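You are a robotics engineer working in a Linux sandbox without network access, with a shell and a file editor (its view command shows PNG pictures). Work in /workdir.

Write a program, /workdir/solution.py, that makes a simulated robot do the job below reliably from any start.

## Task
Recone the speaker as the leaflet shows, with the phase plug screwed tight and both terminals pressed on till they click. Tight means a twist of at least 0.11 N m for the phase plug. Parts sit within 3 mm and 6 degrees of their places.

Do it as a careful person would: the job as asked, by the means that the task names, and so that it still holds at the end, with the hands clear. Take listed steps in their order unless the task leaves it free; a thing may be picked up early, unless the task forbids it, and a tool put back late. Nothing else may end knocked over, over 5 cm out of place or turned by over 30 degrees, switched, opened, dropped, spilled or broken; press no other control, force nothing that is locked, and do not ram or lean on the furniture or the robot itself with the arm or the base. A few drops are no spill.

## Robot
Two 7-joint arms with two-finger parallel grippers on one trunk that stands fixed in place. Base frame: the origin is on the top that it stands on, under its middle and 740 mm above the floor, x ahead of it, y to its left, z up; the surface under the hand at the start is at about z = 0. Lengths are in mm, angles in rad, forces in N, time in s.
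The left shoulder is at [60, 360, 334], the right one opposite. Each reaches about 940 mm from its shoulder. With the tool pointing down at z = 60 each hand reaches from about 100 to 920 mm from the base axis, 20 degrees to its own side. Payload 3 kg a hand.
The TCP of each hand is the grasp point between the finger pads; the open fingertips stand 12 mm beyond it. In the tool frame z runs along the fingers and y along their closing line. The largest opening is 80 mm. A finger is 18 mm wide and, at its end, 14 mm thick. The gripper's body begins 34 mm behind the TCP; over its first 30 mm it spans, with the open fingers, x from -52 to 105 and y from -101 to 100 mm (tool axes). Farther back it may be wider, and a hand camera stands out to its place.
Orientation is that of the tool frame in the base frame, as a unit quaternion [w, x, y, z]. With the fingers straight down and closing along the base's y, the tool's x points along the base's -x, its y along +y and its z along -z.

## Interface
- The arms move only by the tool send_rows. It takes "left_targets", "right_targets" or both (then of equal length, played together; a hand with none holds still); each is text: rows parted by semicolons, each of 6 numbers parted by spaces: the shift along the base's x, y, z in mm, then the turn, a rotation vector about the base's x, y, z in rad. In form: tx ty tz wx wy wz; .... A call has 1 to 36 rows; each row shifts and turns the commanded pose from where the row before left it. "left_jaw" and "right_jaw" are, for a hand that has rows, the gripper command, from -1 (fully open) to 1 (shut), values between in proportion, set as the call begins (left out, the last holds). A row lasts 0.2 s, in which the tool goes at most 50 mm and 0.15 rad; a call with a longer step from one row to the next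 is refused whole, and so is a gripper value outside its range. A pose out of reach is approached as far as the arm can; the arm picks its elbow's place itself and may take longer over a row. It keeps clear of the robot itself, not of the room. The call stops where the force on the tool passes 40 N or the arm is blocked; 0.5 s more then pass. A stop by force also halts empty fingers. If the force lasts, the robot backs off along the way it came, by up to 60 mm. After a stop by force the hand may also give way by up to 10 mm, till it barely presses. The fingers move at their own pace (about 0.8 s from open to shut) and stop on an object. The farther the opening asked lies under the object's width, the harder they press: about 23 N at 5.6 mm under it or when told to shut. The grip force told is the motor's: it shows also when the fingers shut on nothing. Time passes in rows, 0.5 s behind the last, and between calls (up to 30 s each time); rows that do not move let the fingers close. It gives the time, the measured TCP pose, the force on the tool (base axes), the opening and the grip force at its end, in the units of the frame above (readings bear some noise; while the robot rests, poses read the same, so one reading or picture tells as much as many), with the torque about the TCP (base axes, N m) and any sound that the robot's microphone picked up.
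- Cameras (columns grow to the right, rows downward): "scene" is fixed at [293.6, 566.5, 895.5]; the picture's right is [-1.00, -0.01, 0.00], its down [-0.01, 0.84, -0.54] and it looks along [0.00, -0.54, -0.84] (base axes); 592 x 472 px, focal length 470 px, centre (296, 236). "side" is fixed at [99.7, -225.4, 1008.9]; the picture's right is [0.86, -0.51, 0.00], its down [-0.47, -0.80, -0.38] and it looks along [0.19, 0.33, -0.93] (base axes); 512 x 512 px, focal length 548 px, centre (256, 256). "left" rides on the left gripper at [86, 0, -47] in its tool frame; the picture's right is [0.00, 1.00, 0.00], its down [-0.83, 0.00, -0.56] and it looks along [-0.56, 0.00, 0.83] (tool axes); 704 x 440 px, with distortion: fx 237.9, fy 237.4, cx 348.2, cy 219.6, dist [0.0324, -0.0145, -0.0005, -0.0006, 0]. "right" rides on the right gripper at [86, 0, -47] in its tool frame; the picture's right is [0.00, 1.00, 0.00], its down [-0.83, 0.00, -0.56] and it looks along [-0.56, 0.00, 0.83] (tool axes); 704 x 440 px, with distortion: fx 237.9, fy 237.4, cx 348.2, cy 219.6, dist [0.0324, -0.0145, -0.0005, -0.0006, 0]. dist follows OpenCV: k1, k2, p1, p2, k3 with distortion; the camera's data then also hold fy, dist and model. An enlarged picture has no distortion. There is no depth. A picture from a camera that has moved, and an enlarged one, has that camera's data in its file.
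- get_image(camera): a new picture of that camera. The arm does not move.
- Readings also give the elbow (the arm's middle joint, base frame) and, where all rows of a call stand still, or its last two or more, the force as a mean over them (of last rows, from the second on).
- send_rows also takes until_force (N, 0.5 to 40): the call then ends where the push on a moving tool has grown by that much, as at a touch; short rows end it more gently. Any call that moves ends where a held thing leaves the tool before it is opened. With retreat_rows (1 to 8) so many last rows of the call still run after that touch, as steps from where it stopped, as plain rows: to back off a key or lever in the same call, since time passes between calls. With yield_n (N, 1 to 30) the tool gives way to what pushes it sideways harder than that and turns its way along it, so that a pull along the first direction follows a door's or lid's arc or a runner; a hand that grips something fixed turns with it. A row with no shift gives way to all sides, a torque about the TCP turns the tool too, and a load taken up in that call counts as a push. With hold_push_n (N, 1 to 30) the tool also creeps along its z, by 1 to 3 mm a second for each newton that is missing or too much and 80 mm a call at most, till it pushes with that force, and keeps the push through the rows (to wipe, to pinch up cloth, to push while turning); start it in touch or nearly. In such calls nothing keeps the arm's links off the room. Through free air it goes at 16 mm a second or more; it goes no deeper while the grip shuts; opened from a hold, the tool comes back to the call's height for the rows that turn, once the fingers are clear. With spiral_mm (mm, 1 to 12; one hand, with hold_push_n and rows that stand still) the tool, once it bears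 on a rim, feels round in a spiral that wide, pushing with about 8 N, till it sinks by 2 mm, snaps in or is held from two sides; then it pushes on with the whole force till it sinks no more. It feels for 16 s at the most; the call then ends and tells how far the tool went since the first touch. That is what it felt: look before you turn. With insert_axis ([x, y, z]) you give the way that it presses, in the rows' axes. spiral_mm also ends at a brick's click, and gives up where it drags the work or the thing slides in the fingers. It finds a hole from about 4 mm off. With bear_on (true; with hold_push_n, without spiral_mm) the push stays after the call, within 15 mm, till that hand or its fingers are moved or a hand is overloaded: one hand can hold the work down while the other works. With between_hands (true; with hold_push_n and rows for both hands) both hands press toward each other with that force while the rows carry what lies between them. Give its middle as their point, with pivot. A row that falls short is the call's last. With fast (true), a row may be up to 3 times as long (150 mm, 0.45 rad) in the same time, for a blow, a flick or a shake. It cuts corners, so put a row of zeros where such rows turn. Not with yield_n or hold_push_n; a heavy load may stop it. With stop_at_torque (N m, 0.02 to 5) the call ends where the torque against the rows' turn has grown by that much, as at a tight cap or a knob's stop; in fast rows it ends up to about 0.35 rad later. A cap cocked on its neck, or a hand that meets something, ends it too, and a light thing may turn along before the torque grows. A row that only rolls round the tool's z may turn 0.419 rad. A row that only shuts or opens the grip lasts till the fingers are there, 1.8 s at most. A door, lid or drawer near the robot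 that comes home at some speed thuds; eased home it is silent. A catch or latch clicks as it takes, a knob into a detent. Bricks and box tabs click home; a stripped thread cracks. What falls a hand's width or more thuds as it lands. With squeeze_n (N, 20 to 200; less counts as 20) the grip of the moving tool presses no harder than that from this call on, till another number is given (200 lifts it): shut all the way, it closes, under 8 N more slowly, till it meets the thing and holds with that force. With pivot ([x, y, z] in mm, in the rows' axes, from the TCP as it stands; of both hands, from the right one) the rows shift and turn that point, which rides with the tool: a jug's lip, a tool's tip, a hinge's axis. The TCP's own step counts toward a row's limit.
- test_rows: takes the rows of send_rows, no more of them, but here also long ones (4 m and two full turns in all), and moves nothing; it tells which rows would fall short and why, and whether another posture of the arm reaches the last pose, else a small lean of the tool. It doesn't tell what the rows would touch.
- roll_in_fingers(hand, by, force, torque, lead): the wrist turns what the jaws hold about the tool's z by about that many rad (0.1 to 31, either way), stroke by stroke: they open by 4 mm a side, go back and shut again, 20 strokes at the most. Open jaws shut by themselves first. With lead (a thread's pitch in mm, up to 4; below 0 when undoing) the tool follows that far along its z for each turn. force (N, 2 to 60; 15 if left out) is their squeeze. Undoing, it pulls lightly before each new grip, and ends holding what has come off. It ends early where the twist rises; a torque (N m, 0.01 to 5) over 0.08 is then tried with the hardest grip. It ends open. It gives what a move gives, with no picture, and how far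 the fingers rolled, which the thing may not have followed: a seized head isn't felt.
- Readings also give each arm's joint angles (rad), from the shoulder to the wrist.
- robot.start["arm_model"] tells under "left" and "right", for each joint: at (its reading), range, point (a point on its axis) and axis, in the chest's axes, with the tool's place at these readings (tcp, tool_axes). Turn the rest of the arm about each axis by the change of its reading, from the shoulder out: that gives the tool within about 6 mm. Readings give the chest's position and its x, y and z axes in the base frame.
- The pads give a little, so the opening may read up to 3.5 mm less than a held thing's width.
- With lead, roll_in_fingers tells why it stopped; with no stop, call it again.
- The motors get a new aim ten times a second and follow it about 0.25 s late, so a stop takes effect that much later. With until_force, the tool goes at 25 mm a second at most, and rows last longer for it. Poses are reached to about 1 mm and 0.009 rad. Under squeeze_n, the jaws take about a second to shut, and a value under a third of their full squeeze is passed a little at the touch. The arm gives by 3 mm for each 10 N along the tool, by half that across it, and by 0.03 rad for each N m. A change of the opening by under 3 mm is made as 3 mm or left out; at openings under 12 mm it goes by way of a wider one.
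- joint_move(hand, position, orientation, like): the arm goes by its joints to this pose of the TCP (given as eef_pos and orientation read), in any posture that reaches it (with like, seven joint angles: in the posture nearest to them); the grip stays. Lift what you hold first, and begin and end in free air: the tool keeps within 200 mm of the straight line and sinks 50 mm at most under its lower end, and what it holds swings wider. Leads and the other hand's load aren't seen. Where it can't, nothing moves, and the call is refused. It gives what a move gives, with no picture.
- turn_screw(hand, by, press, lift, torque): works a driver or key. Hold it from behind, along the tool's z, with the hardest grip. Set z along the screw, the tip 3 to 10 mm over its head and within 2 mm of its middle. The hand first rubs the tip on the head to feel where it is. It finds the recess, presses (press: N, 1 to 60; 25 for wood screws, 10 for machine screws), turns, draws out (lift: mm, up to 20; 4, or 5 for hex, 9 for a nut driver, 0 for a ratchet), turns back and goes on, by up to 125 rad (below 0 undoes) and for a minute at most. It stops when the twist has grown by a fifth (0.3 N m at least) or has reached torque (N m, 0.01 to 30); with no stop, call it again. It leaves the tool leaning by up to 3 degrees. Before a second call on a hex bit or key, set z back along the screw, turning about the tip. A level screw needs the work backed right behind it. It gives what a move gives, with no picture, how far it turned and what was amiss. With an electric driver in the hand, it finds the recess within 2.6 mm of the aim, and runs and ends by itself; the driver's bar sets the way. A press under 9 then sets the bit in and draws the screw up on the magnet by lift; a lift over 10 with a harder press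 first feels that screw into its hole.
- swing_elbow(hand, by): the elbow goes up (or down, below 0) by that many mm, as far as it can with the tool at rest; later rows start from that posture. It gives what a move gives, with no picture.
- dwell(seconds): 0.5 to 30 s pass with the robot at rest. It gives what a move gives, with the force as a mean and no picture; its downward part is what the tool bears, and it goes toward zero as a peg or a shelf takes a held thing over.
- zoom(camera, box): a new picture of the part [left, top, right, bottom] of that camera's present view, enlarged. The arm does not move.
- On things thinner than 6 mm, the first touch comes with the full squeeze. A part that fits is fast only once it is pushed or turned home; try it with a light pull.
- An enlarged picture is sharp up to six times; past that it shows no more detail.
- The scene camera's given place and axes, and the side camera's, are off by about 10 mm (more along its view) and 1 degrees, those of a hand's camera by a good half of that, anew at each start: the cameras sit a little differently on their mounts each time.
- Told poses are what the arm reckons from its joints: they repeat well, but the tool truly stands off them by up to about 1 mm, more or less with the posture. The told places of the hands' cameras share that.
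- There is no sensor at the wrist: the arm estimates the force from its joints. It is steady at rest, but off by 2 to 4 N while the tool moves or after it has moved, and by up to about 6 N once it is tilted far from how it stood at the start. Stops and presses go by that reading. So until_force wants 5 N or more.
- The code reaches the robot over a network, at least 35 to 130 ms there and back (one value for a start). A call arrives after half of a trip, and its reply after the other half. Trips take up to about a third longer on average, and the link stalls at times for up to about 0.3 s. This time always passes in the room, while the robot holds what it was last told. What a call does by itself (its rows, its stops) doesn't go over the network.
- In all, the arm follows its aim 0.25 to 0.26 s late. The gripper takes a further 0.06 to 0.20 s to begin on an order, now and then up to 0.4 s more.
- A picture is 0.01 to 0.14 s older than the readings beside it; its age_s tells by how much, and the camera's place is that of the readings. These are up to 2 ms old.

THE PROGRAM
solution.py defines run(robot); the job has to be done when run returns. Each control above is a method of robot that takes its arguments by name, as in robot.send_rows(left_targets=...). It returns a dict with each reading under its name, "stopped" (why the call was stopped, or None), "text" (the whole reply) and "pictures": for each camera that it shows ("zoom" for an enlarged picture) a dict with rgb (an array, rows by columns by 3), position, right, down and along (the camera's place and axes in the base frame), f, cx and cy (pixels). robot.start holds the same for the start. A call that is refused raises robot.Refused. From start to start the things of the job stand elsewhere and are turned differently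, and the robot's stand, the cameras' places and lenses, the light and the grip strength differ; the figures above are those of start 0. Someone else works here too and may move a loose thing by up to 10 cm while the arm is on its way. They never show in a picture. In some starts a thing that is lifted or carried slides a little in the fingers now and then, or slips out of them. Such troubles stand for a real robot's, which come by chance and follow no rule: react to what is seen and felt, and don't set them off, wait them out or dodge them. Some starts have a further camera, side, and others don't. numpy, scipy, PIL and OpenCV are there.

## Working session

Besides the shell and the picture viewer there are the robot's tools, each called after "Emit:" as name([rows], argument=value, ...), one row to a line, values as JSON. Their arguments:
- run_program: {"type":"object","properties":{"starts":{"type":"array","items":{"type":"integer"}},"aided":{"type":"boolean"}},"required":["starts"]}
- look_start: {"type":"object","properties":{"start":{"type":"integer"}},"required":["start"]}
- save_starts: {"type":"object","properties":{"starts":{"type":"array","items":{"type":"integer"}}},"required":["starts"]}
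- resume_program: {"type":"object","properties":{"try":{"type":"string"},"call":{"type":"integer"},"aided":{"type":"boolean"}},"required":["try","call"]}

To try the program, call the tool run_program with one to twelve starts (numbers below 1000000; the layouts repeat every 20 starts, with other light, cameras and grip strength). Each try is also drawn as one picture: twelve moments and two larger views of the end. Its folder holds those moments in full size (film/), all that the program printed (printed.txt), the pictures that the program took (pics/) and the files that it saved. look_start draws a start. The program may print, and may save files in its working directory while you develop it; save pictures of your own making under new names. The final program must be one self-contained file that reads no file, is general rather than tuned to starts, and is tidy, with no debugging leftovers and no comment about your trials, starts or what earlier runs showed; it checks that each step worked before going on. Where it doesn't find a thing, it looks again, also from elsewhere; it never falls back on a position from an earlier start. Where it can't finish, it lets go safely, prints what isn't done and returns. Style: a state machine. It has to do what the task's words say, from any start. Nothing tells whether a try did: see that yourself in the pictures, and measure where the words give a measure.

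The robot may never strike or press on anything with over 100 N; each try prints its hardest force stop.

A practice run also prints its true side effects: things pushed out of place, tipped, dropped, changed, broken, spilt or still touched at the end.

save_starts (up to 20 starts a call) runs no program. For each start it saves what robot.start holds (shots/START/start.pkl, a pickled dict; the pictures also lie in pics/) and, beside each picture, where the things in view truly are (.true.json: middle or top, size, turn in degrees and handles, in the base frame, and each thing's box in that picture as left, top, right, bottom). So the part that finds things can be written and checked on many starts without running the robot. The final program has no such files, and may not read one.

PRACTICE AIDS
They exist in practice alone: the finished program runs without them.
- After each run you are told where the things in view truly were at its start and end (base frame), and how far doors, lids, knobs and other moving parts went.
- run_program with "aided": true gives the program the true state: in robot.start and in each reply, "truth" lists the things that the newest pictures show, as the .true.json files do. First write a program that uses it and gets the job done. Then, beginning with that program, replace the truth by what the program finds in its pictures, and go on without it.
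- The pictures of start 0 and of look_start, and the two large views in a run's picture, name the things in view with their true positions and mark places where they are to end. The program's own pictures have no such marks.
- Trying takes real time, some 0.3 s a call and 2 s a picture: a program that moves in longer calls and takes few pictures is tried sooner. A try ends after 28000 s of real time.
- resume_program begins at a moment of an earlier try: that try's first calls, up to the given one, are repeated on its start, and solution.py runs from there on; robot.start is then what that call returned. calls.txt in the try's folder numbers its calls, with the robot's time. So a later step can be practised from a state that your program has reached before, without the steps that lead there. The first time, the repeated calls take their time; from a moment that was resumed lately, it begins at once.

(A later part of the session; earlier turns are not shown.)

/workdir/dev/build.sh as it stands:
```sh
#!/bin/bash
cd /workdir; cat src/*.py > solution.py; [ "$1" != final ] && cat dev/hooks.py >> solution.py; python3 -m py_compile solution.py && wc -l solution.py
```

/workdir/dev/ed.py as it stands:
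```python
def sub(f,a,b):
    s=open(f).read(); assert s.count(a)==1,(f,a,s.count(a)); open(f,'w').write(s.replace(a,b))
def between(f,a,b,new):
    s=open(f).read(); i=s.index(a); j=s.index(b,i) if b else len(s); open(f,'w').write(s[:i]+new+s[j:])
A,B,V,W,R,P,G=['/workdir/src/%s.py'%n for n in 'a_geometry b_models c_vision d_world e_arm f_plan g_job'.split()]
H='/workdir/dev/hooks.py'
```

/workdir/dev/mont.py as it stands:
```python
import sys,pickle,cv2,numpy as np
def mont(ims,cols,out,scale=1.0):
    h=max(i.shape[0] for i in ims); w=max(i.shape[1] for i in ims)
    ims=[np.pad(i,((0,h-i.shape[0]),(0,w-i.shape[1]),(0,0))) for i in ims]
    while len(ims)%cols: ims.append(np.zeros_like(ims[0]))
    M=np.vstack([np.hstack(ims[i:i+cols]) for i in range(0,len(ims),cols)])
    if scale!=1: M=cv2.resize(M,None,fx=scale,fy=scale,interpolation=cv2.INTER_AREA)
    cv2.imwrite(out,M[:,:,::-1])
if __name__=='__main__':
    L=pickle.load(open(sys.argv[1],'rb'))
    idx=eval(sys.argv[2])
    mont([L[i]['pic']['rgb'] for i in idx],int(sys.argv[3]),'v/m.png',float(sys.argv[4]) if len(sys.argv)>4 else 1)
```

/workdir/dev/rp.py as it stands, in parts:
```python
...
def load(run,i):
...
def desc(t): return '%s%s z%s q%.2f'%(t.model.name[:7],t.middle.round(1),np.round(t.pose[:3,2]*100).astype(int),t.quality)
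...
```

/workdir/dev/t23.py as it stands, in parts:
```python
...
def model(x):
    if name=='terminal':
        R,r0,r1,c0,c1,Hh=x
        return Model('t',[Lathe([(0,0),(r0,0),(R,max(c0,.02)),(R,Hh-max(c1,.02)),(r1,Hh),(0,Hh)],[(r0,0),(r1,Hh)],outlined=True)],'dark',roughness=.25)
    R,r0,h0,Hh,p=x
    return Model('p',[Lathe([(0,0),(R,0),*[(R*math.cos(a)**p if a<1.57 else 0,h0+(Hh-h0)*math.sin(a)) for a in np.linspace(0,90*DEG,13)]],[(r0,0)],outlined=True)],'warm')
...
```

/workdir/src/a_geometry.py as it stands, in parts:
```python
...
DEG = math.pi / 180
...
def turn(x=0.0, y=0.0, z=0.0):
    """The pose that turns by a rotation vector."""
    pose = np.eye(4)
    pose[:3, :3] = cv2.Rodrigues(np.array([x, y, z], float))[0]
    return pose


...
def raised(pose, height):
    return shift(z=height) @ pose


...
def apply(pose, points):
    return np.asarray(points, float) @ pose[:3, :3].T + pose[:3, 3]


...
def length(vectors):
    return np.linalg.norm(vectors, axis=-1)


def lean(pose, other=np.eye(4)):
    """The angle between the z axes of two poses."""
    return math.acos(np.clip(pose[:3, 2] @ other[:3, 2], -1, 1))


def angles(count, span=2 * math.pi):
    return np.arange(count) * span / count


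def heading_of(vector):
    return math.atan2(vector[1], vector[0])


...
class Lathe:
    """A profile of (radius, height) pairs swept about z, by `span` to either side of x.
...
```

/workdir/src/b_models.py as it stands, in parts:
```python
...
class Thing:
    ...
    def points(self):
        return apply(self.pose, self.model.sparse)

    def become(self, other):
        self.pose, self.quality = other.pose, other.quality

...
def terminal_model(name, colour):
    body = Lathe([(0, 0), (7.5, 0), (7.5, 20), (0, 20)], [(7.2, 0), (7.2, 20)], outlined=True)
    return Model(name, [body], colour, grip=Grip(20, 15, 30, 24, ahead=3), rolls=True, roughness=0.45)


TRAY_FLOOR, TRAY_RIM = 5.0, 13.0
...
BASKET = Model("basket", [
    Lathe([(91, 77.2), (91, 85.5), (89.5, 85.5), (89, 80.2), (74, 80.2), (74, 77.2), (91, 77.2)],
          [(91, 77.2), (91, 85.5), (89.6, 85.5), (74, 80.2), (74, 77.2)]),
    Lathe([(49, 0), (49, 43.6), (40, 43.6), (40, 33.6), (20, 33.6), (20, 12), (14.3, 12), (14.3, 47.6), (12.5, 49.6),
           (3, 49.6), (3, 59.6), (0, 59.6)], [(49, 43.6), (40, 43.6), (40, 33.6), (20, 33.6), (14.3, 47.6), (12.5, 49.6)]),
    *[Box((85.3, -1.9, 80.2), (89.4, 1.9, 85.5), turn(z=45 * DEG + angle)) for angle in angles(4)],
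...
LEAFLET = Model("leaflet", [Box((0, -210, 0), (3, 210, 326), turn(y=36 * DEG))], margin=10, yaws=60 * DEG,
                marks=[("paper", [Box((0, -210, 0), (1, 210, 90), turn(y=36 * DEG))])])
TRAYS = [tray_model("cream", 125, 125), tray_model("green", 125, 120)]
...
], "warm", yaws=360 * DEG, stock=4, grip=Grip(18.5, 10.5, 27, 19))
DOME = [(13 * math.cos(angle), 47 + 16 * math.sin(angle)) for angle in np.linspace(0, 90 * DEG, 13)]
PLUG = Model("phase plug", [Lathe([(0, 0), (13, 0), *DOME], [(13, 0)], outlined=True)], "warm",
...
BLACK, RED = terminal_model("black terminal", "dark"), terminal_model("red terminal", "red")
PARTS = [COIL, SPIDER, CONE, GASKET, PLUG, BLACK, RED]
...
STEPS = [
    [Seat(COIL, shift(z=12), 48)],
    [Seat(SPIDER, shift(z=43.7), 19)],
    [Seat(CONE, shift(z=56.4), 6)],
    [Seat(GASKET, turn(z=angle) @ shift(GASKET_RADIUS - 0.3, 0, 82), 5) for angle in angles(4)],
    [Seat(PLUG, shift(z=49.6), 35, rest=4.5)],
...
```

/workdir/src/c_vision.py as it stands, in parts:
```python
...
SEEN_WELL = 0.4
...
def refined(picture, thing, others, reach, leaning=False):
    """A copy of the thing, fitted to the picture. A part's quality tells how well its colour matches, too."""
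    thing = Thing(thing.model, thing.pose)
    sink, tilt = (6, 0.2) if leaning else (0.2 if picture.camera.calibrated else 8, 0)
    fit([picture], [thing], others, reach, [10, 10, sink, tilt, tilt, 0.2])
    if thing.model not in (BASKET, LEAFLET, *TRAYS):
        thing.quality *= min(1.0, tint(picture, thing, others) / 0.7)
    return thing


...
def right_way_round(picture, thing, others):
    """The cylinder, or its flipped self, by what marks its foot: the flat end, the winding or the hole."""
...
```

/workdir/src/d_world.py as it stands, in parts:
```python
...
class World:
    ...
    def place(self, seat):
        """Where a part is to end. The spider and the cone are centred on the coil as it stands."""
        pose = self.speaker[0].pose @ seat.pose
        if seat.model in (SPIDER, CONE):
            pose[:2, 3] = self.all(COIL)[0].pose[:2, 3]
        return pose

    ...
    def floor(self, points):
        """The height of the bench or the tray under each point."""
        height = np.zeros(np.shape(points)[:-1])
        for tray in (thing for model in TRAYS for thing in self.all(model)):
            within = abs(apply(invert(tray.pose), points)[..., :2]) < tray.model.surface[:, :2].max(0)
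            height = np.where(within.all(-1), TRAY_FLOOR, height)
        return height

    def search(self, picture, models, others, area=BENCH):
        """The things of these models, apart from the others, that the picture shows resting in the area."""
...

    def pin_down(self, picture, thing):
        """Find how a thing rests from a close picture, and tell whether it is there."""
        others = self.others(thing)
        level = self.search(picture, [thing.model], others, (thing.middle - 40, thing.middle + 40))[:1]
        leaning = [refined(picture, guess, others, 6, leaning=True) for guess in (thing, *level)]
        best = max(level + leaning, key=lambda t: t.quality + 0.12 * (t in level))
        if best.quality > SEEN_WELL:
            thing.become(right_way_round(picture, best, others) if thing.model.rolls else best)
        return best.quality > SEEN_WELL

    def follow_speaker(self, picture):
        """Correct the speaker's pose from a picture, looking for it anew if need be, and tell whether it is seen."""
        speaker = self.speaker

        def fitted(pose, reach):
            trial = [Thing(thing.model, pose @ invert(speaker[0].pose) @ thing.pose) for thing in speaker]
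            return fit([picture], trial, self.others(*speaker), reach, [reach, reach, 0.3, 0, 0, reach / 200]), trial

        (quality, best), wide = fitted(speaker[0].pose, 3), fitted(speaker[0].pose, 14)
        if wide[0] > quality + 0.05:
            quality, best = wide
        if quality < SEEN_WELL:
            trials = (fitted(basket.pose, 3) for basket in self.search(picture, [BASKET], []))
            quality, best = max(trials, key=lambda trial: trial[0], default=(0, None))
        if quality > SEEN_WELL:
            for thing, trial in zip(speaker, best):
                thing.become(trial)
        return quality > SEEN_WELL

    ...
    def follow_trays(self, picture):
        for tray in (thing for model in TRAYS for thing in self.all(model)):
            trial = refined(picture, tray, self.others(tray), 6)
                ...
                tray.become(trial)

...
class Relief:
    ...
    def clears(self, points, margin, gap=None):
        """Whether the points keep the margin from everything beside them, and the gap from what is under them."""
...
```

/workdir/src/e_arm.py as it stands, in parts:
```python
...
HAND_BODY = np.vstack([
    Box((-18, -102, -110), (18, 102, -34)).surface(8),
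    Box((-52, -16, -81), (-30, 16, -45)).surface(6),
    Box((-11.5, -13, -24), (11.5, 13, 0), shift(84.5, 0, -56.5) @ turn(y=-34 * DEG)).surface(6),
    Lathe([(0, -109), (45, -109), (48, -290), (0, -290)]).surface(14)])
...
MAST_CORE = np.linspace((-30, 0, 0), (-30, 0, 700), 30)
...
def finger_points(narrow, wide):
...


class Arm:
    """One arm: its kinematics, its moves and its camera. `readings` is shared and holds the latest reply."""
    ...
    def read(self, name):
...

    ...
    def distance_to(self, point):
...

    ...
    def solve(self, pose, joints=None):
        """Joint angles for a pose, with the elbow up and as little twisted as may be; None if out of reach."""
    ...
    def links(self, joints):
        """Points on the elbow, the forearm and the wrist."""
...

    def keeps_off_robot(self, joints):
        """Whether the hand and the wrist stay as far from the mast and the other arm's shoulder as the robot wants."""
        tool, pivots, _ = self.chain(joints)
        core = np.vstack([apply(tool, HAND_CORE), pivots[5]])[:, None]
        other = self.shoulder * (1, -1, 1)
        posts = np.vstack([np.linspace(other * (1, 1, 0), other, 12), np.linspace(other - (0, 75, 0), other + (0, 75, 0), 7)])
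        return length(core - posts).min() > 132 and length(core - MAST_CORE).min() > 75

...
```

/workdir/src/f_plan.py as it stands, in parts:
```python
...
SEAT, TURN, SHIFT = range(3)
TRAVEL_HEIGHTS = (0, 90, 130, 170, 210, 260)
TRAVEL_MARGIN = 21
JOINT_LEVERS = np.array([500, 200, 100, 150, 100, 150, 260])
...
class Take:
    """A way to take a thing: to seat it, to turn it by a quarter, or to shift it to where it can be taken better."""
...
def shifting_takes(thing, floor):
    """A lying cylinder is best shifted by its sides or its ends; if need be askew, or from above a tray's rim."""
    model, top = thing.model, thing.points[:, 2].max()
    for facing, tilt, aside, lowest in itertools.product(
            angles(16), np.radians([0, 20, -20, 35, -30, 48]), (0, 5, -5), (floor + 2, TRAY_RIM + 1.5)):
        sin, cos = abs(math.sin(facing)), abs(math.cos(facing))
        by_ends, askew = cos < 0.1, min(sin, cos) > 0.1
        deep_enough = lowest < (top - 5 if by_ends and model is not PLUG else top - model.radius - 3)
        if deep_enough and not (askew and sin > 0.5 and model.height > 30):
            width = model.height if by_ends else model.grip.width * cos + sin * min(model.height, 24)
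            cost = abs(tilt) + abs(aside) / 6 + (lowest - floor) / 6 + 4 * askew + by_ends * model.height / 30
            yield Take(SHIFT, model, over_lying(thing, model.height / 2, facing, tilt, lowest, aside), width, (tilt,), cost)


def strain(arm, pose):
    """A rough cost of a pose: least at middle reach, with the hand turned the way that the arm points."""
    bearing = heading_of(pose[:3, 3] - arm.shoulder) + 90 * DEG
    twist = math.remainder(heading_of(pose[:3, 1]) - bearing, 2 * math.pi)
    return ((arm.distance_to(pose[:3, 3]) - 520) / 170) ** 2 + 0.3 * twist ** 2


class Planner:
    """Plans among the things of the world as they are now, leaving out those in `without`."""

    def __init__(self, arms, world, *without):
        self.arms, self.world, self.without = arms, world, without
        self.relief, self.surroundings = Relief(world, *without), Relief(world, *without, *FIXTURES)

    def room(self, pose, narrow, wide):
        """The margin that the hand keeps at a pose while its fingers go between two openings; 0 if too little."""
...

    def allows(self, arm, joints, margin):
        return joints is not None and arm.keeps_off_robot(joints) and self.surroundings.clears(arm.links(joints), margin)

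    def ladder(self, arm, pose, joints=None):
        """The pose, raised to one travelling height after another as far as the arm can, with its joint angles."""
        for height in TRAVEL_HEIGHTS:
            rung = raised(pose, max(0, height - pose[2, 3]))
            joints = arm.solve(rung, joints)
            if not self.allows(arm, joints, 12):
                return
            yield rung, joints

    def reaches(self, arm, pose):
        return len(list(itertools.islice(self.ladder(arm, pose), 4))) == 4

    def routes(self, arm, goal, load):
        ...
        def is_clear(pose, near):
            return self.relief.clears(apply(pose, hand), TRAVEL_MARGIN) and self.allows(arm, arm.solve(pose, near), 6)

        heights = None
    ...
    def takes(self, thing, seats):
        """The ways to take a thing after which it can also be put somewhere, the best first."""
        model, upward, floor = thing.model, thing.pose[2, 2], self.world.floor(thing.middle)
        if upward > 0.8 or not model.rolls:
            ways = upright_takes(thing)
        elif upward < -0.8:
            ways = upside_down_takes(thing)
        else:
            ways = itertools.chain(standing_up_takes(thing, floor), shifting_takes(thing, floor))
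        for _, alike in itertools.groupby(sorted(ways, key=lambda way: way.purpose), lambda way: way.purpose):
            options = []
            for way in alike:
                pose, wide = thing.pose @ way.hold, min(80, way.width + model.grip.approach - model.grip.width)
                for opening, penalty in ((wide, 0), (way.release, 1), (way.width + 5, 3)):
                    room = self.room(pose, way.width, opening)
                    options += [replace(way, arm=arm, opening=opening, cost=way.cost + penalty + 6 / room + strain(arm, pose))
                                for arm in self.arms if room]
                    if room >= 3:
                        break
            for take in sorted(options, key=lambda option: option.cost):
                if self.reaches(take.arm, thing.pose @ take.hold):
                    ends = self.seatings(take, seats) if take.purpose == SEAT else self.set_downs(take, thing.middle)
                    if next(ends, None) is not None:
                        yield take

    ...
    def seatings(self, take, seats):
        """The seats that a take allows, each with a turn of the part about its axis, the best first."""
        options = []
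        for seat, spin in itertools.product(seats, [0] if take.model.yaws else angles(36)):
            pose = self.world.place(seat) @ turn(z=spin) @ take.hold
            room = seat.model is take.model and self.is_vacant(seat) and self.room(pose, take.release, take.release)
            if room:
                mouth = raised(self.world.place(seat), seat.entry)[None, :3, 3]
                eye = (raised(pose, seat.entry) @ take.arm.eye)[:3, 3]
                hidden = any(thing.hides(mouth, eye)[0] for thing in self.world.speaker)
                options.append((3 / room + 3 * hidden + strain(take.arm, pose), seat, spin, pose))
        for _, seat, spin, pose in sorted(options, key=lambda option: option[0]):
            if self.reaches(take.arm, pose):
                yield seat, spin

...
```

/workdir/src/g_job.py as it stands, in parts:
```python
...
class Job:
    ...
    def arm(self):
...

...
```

View /workdir/v/m.png

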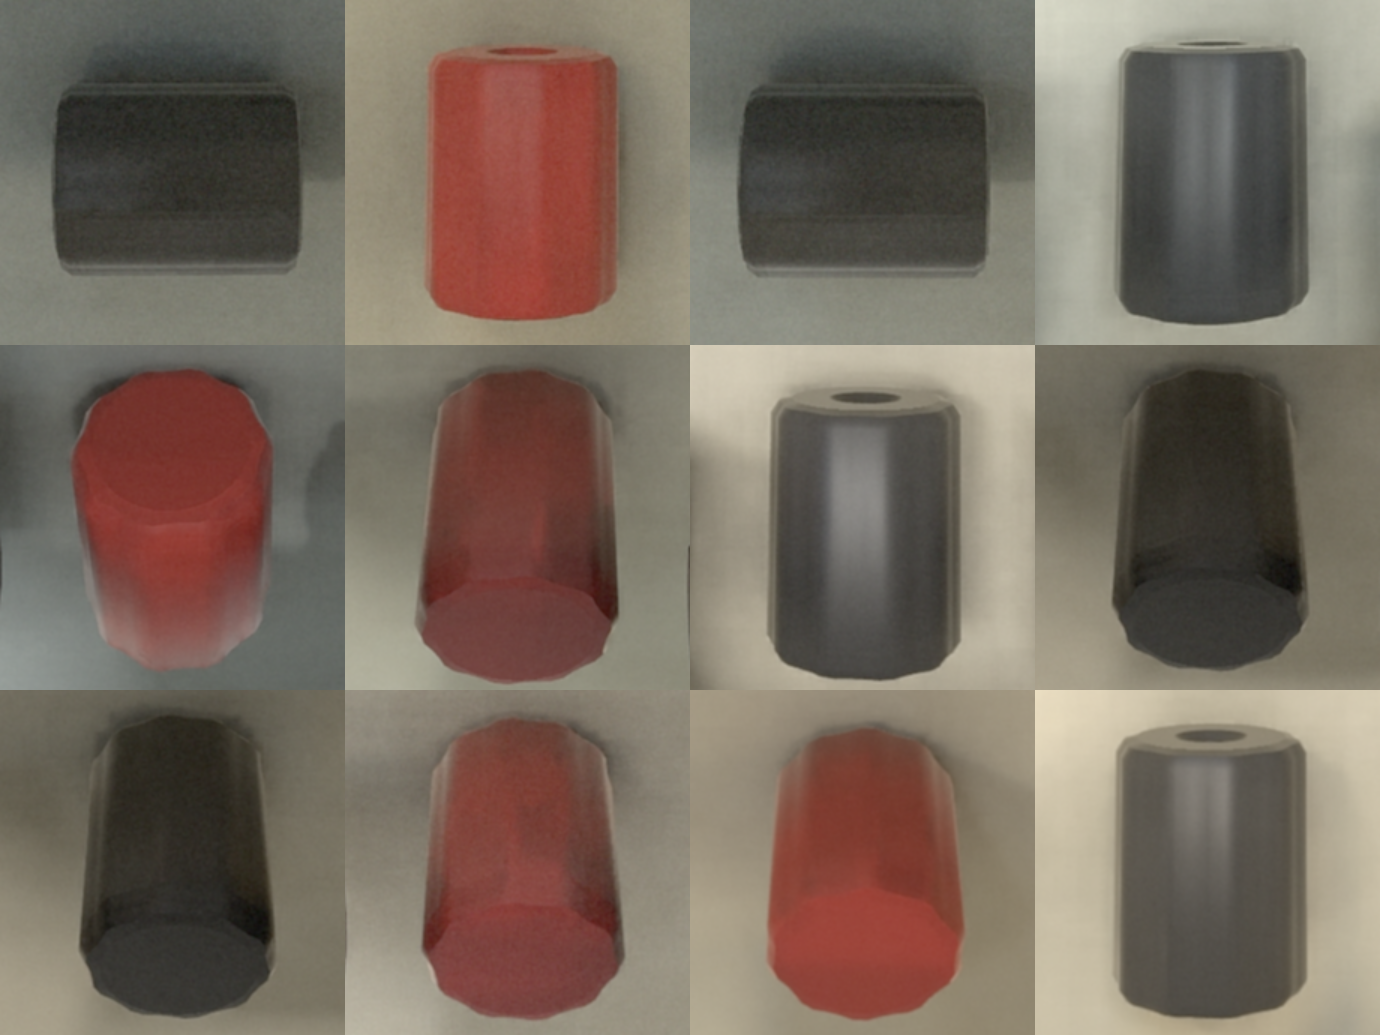

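```bash
cd /workdir && python3 - <<'E'
exec(open('dev/ed.py').read())
sub(B,'Lathe([(0, 0), (7.5, 0), (7.5, 20), (0, 20)], [(7.2, 0), (7.2, 20)], outlined=True)','Lathe([(0, 0), (7.2, 0), (7.9, 0.7), (7.9, 19.1), (7.2, 19.8), (0, 19.8)], [(7.2, 0.1), (7.2, 19.6)], outlined=True)')
sub(B,'roughness=0.45','roughness=0.35')
sub(B,'47 + 16 * math.sin','45.5 + 17.5 * math.sin')
between(W,'    def pin_down','    def follow_speaker','''    def pin_down(self, picture, thing):
        """Find how a thing rests from a close picture, and tell whether it is there. It may lean on something."""
        def is_propped(trial):
            off_level = abs(math.remainder(lean(trial.pose), 90 * DEG))
            return off_level > 5 * DEG or trial.points[:, 2].min() > self.floor(trial.middle) + 6

        others = self.others(thing)
        level = self.search(picture, [thing.model], others, (thing.middle - 40, thing.middle + 40))[:1]
        leaning = [refined(picture, guess, others, 6, leaning=True) for guess in (thing, *level)]
        best = max(level + [t for t in leaning if not level or is_propped(t)], key=lambda t: t.quality + 0.12 * (t in level))
        if best.quality > SEEN_WELL:
            thing.become(right_way_round(picture, best, others) if thing.model.rolls else best)
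        return best.quality > SEEN_WELL

''')
between(P,'    def allows','    def reaches','''    def allows(self, arm, joints, margin):
        return joints is not None and arm.gap_to_robot(joints) > margin - 9 and self.surroundings.clears(arm.links(joints), margin)

    def ladder(self, arm, pose, joints=None):
        """The pose, raised to one travelling height after another as far as the arm can, with its joint angles."""
        margin = 12 if joints is None else 1.5
        for height in TRAVEL_HEIGHTS:
            rung = raised(pose, max(0, height - pose[2, 3]))
            joints = arm.solve(rung, joints)
            if not self.allows(arm, joints, margin):
                return
            yield rung, joints

''')
sub(P,'''            return self.relief.clears(apply(pose, hand), TRAVEL_MARGIN) and self.allows(arm, arm.solve(pose, near), 6)
''','''            leaving = abs(near - first) @ JOINT_LEVERS < 75
            return (self.relief.clears(apply(pose, hand), 12 if leaving else TRAVEL_MARGIN)
                    and self.allows(arm, arm.solve(pose, near), 1.5 if leaving else 6))
''')
sub(R,'''    def keeps_off_robot(self, joints):
        """Whether the hand and the wrist stay as far from the mast and the other arm's shoulder as the robot wants."""''','''    def gap_to_robot(self, joints):
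        """How much farther the hand and the wrist are from the mast and the other arm's shoulder than the robot wants."""''')
sub(R,'return length(core - posts).min() > 132 and length(core - MAST_CORE).min() > 75','return min(length(core - posts).min() - 132, length(core - MAST_CORE).min() - 78)')
E
cat > dev/t25.py <<'E'
exec(open('dev/rp.py').read().split("if __name__")[0])
st=pickle.load(open('shots/15/start.pkl','rb'))
arms=[Arm(None,x,st,None) for x in('right','left')]
def d(pose): return '(%.0f %.0f %.0f h%.0f t%.0f)'%(*pose[:3,3],(heading_of(pose[:3,1])/DEG-90+180)%360-180,math.degrees(math.asin(pose[2,0])))
pic,w,part,s=load('024_start9',118); w.follow_trays(pic); pic2=load('024_start9',119)[0]; print(w.pin_down(pic2,part),desc(part))
pl=Planner(arms,w,part); t0=time.time()
for k in itertools.islice(pl.takes(part,STEPS[-1]),5): print('STX'[k.purpose],k.arm.side,d(part.pose@k.hold),k.width,k.opening,k.cost)
print(time.time()-t0)
pic,w,part,s=load('024_start2',105)
pl=Planner(arms,w,part); take=Take(SEAT,BLACK,s['hold'],15,arm=arms[1]); seat=STEPS[-1][0]
for spin in angles(36):
    pose=w.place(seat)@turn(z=spin)@take.hold
    f=pl.relief.clears(apply(pose,finger_points(24,24)),1.5,1); b=pl.relief.clears(apply(pose,HAND_BODY),3)
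    if f and abs(heading_of(pose[:3,1])/DEG-90)<45: print(d(pose),f,b)
E
python3 dev/t25.py
```

```text
True black t[246.7 -97.   12.9] z[-58  82   0] q0.74
0.1170358657836914
(240 92 57 h-40 t-3) True False
(239 91 57 h-30 t-3) True True
(239 90 57 h-20 t-3) True True
(238 88 57 h-10 t-3) True True
(238 87 57 h0 t-3) True True
(238 85 57 h10 t-3) True True
(239 84 57 h20 t-3) True False
```

```bash
cd /workdir && cat >> dev/t25.py <<'E'
print(list(pl.seatings(take,STEPS[-1]))[:2])
for spin in angles(36):
    pose=w.place(seat)@turn(z=spin)@take.hold
    if pl.room(pose,24,24): print(d(pose),pl.room(pose,24,24),len(list(pl.ladder(arms[1],pose))),arms[1].gap_to_robot(arms[1].solve(pose)),pl.surroundings.clears(arms[1].links(arms[1].solve(pose)),12))
pic,w,part,s=load('024_start9',118); w.follow_trays(pic); w.pin_down(pic2,part); pl=Planner(arms,w,part)
ws=list(shifting_takes(part,5.)); print(len(ws),part.points[:,2].max())
for k in ws:
    p=part.pose@k.hold
    if abs(p[2,0])<.01 and p[2,3]>20: print(d(p),k.width,pl.relief.clears(apply(p,finger_points(k.width,k.width+5)),1.5,1),pl.relief.clears(apply(p,HAND_BODY),3))
E
python3 dev/t25.py | tail -n +10
```

```text
[]
(239 91 57 h-30 t-3) 3 1 155.9730937185062 True
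(239 90 57 h-20 t-3) 3 1 154.37358171839105 True
(238 88 57 h-10 t-3) 3 1 145.26003275035737 True
(238 87 57 h0 t-3) 3 1 138.42770556863323 True
(238 85 57 h10 t-3) 3 2 134.5302399083812 True
324 20.719752174498012
(247 -97 26 h-145 t0) 19.8 False True
(243 -100 26 h-145 t0) 19.8 False True
(251 -94 26 h-145 t0) 19.8 False False
(247 -97 26 h35 t-0) 19.8 False True
(251 -94 26 h35 t-0) 19.8 False True
(243 -100 26 h35 t-0) 19.8 False True
```

```bash
cd /workdir && python3 - <<'E'
exec(open('dev/ed.py').read())
sub(V,'''    sink, tilt = (6, 0.2) if leaning else (0.2 if picture.camera.calibrated else 8, 0)
''','''    sink, tilt = (6, 0.2) if leaning else (0.2 * (thing.model in PARTS) if picture.camera.calibrated else 8, 0)
''')
sub(V,'if thing.model not in (BASKET, LEAFLET, *TRAYS):','if thing.model in PARTS:')
sub(P,'(floor + 2, TRAY_RIM + 1.5)','(floor + 2, TRAY_RIM + 2)')
sub(P,'''                    options += [replace(way, arm=arm, opening=opening, cost=way.cost + penalty + 6 / room + strain(arm, pose))
                                for arm in self.arms if room]
''','''                    for arm in self.arms * bool(room):
                        at_seat = stretch(arm, self.world.place(seats[0])) * (way.purpose == SEAT)
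                        cost = way.cost + penalty + 6 / room + strain(arm, pose) + at_seat
                        options.append(replace(way, arm=arm, opening=opening, cost=cost))
''')
between(P,'def strain','class Planner','''def stretch(arm, pose):
    """A rough cost of a place: least at middle reach."""
    return ((arm.distance_to(pose[:3, 3]) - 520) / 170) ** 2


def strain(arm, pose):
    """A rough cost of a pose: least at middle reach, with the hand turned the way that the arm points."""
    bearing = heading_of(pose[:3, 3] - arm.shoulder) + 90 * DEG
    return stretch(arm, pose) + 0.3 * math.remainder(heading_of(pose[:3, 1]) - bearing, 2 * math.pi) ** 2


''')
sub(P,'''        model, upward, floor = thing.model, thing.pose[2, 2], self.world.floor(thing.middle)
''','''        model, upward, floor = thing.model, thing.pose[2, 2], self.world.floor(thing.middle)
        seats = [seat for seat in seats if seat.model is model]
''')
sub(P,'room = seat.model is take.model and self.is_vacant','room = seat.model is take.model and self.is_vacant')
E
sed -i 's/w.follow_trays(pic);/[t.pose.__setitem__((2,3),0) for m in TRAYS for t in w.all(m)]; w.follow_trays(pic);/' dev/t25.py; python3 dev/t25.py | head -8; dev/build.sh
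```

```text
True black t[246.7 -97.   12.9] z[-58  82   0] q0.74
X left (247 -97 29 h-145 t20) 19.8 34.8 4.241545819195503
X left (247 -97 27 h35 t-0) 19.8 34.8 4.320698095495192
X left (247 -97 30 h-145 t35) 19.8 34.8 4.503345206994652
X left (247 -97 29 h35 t20) 19.8 34.8 4.669763945894058
X left (247 -97 27 h-145 t0) 19.8 34.8 4.8924799687966365
0.2977943420410156
(240 92 57 h-40 t-3) True False
1738 solution.py
```

```bash
cd /workdir; ls; wc -l src/*.py; cat src/g_job.py
```

```text
__pycache__
dev
pics
runs
shots
solution.py
src
start0
v
  208 src/a_geometry.py
  183 src/b_models.py
  269 src/c_vision.py
  196 src/d_world.py
  183 src/e_arm.py
  262 src/f_plan.py
  364 src/g_job.py
 1665 total


# ---------------------------------------------------------------------------------------------
# The job, as a state machine. Each state does one thing, checks it, and returns the next state.
# ---------------------------------------------------------------------------------------------

PARKS = {"right": shift(535, -355, 345) @ pointing(), "left": shift(540, 435, 345) @ pointing()}
OVERVIEWS = {"right": [(330, -110), (300, 40), (400, -200)], "left": [(340, 200), (300, 20), (420, 300)]}
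CALIBRATION_VIEWS = [(0, 75, 0), (0, 62, 120), (0, 62, -120), (50, 56, 0), (-50, 56, 0), (100, 80, 0), (-100, 80, 0),
                     (150, 62, 0), (-150, 62, 0)]
LOOKOUTS = [(330, -200), (170, -120), (330, 280), (190, 120), (500, -260), (300, -380), (500, 380), (470, 60)]
HOVER = 45
MOST_ROUNDS, MOST_FAULTS = 14, 4
AIM_OFFSETS = [(0, 0), (0, 0), (1.2, 0), (-1.2, 0), (0, 1.2), (0, -1.2)]
PLUG_TWIST, PLUG_LEAD = 0.2, 1.25
MOST_PRESS = 30


class Job:
    def __init__(self, robot):
        self.readings = dict(robot.start)
        self.arms = [Arm(robot, side, self.readings, park) for side, park in PARKS.items()]
        self.world = World()
        self.seats, self.tries, self.rounds, self.reviews, self.faults = [], Counter(), 0, 0, 0
        self.part = self.take = self.origin = self.first_hold = self.seat = self.spin = None
        self.catches, self.fastened = 0, False

    @property
    def arm(self):
        return self.take.arm

    @property
    def seat_pose(self):
        """The tool's pose when the held part is in its seat."""
        return self.world.place(self.seat) @ turn(z=self.spin) @ self.take.hold

    @property
    def way_left(self):
        """How far the held part has yet to go down before it rests on its seat."""
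        return self.arm.pose[2, 3] - self.seat_pose[2, 3] - self.seat.rest

    # Actions that several states share

    def planner(self, *without):
        return Planner(self.arms, self.world, *without)

    def travel(self, arm, goal, beyond=None, loaded=False):
        """Take the arm to the goal, with the other one parked, if it can also go to `beyond` and back up from there."""
        for other in self.arms:
            if other is not arm and goal is not arm.park:
                self.park(other)
        load = apply(invert(self.take.hold), self.part.model.sparse) if loaded else np.empty((0, 3))
        onward = [] if beyond is None else [beyond, goal, raised(goal, max(0, TRAVEL_HEIGHTS[2] - goal[2, 3]))]
        for legs in self.planner(*[self.part] * loaded).routes(arm, goal, load):
            if arm.can_follow([*legs, onward]):
                return all(arm.move(*leg) for leg in legs if length(difference(arm.aim, leg[-1])) > 1e-3)
        return False

    def park(self, arm):
        if not arm.parked:
            if not self.travel(arm, arm.park):
                arm.rise(max(0, TRAVEL_HEIGHTS[-1] - arm.pose[2, 3]))
            arm.unwind()

    def go_to_see(self, thing, arms=None, distance=190):
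        """Bring a camera to where it sees the thing well, and return its arm."""
        for arm, pose in itertools.islice(self.planner().views(thing, arms or self.arms, distance), 12):
            arm.grip(80)
            if self.travel(arm, pose):
                return arm
        return None

    def sight_speaker(self, arms=None):
        """Look at the whole speaker and correct its pose; return the picture if it is seen."""
        for distance in (200, 290):
            basket = self.world.speaker[0]
            arm = self.go_to_see(basket, arms, distance)
            if arm:
                picture = arm.look(basket.middle, 1.2 * distance)
                if self.world.follow_speaker(picture) or self.world.follow_speaker(arm.look()):
                    self.world.follow_coil(picture)
                    return picture
        return None

    def calibrate(self, arm):
        """Learn how the arm's camera truly sits, from views of the basket, and tell whether they all agree."""
        basket, pictures = self.world.speaker[0], []
        basket.pose = raised(basket.pose, -basket.pose[2, 3])
        for heading, elevation, aside in CALIBRATION_VIEWS:
            pose = self.planner().view(arm, basket.middle + (0, aside, 0), heading * DEG, elevation * DEG, 230)
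            if pose is not None and len(pictures) < 6 and self.travel(arm, pose):
                pictures.append(arm.look(basket.middle, 250))
                fit(pictures, [basket], [], 12, [10, 10, 0, 0, 0, 0.1], mount_slack=[8] * 3 + [0.015] * 3)
        if len(pictures) >= 3:
            fit(pictures, [basket], [], 3, [3, 3, 0, 0, 0, 0.02], mount_slack=[3] * 3 + [0.01] * 3)
            arm.camera.calibrated = all(fit([picture], [basket], [], 0, [0] * 6) > 0.3 for picture in pictures)
        return arm.camera.calibrated

    def sees_part(self):
        """Look at the loose part from where the hand is, and correct its pose."""
        part = self.part
        found = refined(self.arm.look(part.middle, 2 * part.model.reach + 30), part, self.world.others(part), 4)
        if found.quality > SEEN_WELL:
            part.become(found)
        return found.quality > SEEN_WELL

    def grips_part(self):
        """Bring the held part's pose up to date, and tell whether it is still between the fingers."""
        self.part.pose = self.arm.pose @ invert(self.take.hold)
        return abs(self.arm.read("opening") - self.take.width) < 3.5

    def measure_hold(self, picture=None):
        """Find how the part lies in the fingers, and tell whether it is still there."""
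        part, arm = self.part, self.arm
        if not self.grips_part():
            return False
        picture = picture or arm.look(part.middle, 2 * part.model.reach + 30)
        part.become(fitted_in_hand(picture, part, self.world.others(part), arm.pose, self.first_hold))
        self.take.hold = invert(part.pose) @ arm.pose
        return True

    def let_go(self):
        self.arm.grip(self.take.opening if self.first_hold is None else self.take.release)
        self.arm.rise(HOVER, pace=10, until_force=10)

    # States

    def survey(self):
        """Find the basket, calibrate both cameras on it, and find everything else."""
        world, pictures = self.world, []
        for arm in self.arms:
            arm.move(shift(min(arm.pose[0, 3], arm.park[0, 3]), arm.pose[1, 3], arm.park[2, 3]) @ pointing())
        for arm in self.arms:
            for spot in OVERVIEWS[arm.side]:
                if not arm.camera.calibrated and self.travel(arm, shift(*spot, 270) @ pointing(0, 30 * DEG)):
                    arm.camera.mount = np.eye(4)
                    pictures.append(arm.look())
                    world.complete(pictures[-1], [BASKET, LEAFLET])
                    if world.speaker and not self.calibrate(arm):
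                        world.things.remove(world.speaker[0])
            if not arm.camera.calibrated:
                return self.give_up
        world.things = [*FIXTURES, *world.speaker]
        for picture in pictures:
            world.update(picture, [LEAFLET])
            world.update(picture, TRAYS)
        world.add_cloth(pictures[-1])
        for picture in pictures:
            world.update(picture, PARTS)
        return self.choose

    def choose(self):
        """Choose a part for the first step that is not done."""
        empty = ([seat for seat in step if seat not in self.world.seated] for step in STEPS)
        self.seats, self.take, self.first_hold = next(filter(None, empty), []), None, None
        if not self.seats:
            return self.review
        self.rounds += 1
        if self.rounds > MOST_ROUNDS:
            return self.give_up
        parts = [part for seat in self.seats for part in self.world.loose(seat.model)]
        if not parts:
            return self.search
        self.part = min(parts, key=lambda part: self.tries[part] - 3 * self.world.lies_on_speaker(part))
        self.tries[self.part] += 1
        return self.inspect

    def search(self):
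        """Look for a missing part, first where the last one was and then all over the bench."""
        spots = LOOKOUTS if self.part is None else [self.part.middle[:2], *LOOKOUTS]
        for spot in spots:
            arm = self.go_to_see(Thing(PEG, shift(*spot)), distance=(290, 215)[self.rounds % 2])
            if arm:
                picture = arm.look()
                self.world.complete(picture, [LEAFLET, *TRAYS])
                self.world.update(picture, PARTS)
                if any(self.world.loose(seat.model) for seat in self.seats):
                    return self.choose
        self.rounds += MOST_ROUNDS // 3
        return self.choose

    def inspect(self):
        """See the part and its neighbours from near by."""
        part, arm = self.part, self.go_to_see(self.part)
        if arm:
            picture = arm.look()
            self.world.follow_trays(picture)
            self.world.update(picture, PARTS)
            if self.world.pin_down(arm.look(part.middle, 2 * part.model.reach + 40), part):
                return self.approach
        self.world.things.remove(part)
        return self.choose

    def approach(self):
        """Bring an open hand over the part. The cone will hide the basket, so that hand looks at the basket first."""
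        part, sighted = self.part, None
        for take in itertools.islice(self.planner(part).takes(part, self.seats), 30):
            if part.model is CONE and take.arm is not sighted:
                sighted = take.arm
                self.sight_speaker([take.arm])
            take.arm.grip(take.opening)
            grasp = part.pose @ take.hold
            if self.travel(take.arm, raised(grasp, HOVER), grasp):
                self.take = take
                return self.pick
        return self.choose

    def pick(self):
        """Go down over the part, shut the fingers on it and lift it."""
        arm, take, part = self.arm, self.take, self.part
        before = part.middle
        if not self.sees_part() or length(part.middle - before) > 6:
            return self.choose
        if arm.steer(raised(part.pose @ take.hold, 5), pace=6) and self.sees_part() and arm.steer(part.pose @ take.hold):
            self.origin = part.pose
            arm.grip(0)
            if take.purpose == SHIFT and arm.read("opening") > 8:
                take.width = arm.read("opening")
            self.first_hold = take.hold = centred(invert(part.pose) @ arm.pose, take.hold)
            if self.grips_part() and arm.rise(8, pace=2, until_force=10) and arm.rise(HOVER, pace=15):
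                if part.model is CONE and not self.world.all(PEG):
                    self.world.things.append(Thing(PEG, self.origin))
                if self.measure_hold():
                    return self.carry if take.purpose == SEAT else self.set_down
        return self.release

    def set_down(self):
        """Set the held part down on a free place, or back where it was."""
        arm, take, part = self.arm, self.take, self.part
        poses = [self.origin @ take.hold]
        if take.purpose != SEAT:
            poses = itertools.chain(itertools.islice(self.planner(part).set_downs(take, self.origin[:3, 3]), 12), poses)
        for pose in poses:
            arrived = self.travel(arm, raised(pose, 30), pose, loaded=True)
            if not self.measure_hold():
                break
            if arrived:
                self.tries[part] = 0
                break
        if self.grips_part():
            arm.rise(self.world.floor(part.middle) - part.points[:, 2].min() - 2, pace=3, until_force=5)
            self.grips_part()
        return self.release

    def release(self):
        """Open the hand and take it up from a part that is not seated."""
        self.let_go()
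        return self.choose

    def carry(self):
        """Bring the held part over a seat."""
        self.catches, self.fastened = 0, False
        for self.seat, self.spin in itertools.islice(self.planner(self.part).seatings(self.take, self.seats), 12):
            if self.travel(self.arm, raised(self.seat_pose, self.seat.entry + 16), self.seat_pose, loaded=True):
                return self.align
            if not self.grips_part():
                return self.release
        return self.set_down

    def align(self):
        """Line the held part up with its seat on the way down, by pictures that show both."""
        arm, part, seat = self.arm, self.part, self.seat
        for height in (9, 4, 1):
            if height > 1:
                self.grips_part()
                picture = arm.look(part.pose[:3, 3], 2 * part.model.reach + 70)
                if not self.measure_hold(picture):
                    return self.release
                before = self.seat_pose
                if part.model is not CONE and not self.world.follow_seat(picture, seat):
                    return self.set_down
                if length((self.seat_pose - before)[:3, 3]) > 8:
                    return self.carry
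            arm.steer(raised(self.seat_pose, seat.entry + height) @ shift(*AIM_OFFSETS[self.catches]))
        return self.insert

    def insert(self):
        """Lower the part, going along with what guides it sideways. If it stops too soon, it has caught on something."""
        arm = self.arm
        arm.clicked = False
        for push in (6, 6, 8, 10):
            before = arm.pose
            arm.rise(-self.way_left - 1.5, pace=2, until_force=push)
            if not self.grips_part():
                return self.release
            if self.way_left < 1.5:
                return {PLUG: self.screw, BLACK: self.press, RED: self.press}.get(self.seat.model, self.check)
            arm.move(shift(*(arm.pose - before)[:2, 3]) @ arm.aim)
        self.catches += 1
        arm.rise(self.seat.entry + 16 - self.seat.rest - self.way_left, pace=5)
        return self.align if self.catches < len(AIM_OFFSETS) else self.set_down

    def screw(self):
        """Turn the plug down its thread till the twist is reached."""
        for _ in range(3):
            reply = self.arm.call("roll_in_fingers", hand=self.arm.side, by=31, force=20, torque=PLUG_TWIST, lead=PLUG_LEAD)
            self.arm.aim = self.arm.pose
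            self.fastened = "rose to the torque asked for" in reply["text"]
            if self.fastened or "hold nothing" in reply["text"]:
                break
        return self.check

    def press(self):
        """Press the terminal on, a little at a time, till it clicks."""
        arm = self.arm
        for _ in range(14):
            if not arm.clicked and arm.read("force")[2] < MOST_PRESS:
                arm.rise(-1)
        self.fastened = arm.clicked
        arm.rise((arm.pose - arm.aim)[2, 3], pace=2)
        return self.check

    def check(self):
        """Let go of the part, and see whether it sits in its place."""
        part, seat, world = self.part, self.seat, self.world
        part.pose = world.place(seat) @ turn(z=self.spin)
        self.let_go()
        picture = self.arm.look(part.middle, 2 * part.model.reach + 70)
        world.follow_seat(picture, seat)
        if self.fastened:
            part.pose = world.place(seat)
        if self.fastened or world.sits(picture, part, seat) and not seat.rest:
            world.seated[seat], self.rounds = part, 0
        return self.choose

    def review(self):
        """See that the gaskets and the terminals are still in their places."""
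        self.reviews += 1
        picture = self.sight_speaker()
        for seat, part in list(self.world.seated.items()):
            if picture and seat.model is GASKET and not self.world.sits(picture, part, seat):
                del self.world.seated[seat]
        if len(self.world.seated) == sum(map(len, STEPS)):
            return self.finish
        return self.choose if self.reviews < 3 else self.give_up

    def recover(self):
        """After a refused call or another fault, put down what is held, and go on unless faults keep coming."""
        if self.faults <= MOST_FAULTS and self.first_hold is not None and self.grips_part():
            return self.set_down
        if self.faults < MOST_FAULTS:
            return self.choose if all(arm.camera.calibrated for arm in self.arms) else self.survey
        return self.give_up if self.faults <= MOST_FAULTS + 1 else None

    def give_up(self):
        undone = [seat.model.name for step in STEPS for seat in step if seat not in self.world.seated]
        print("Not done:", ", ".join(undone))
        return self.finish

    def finish(self):
        for arm in self.arms:
            self.park(arm)


def run(robot):
    job = Job(robot)
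    state = job.survey
    while state:
        try:
            state = state()
        except Exception as fault:
            print(f"Fault in {state.__name__}: {fault!r}")
            job.faults += 1
            state = job.recover
```

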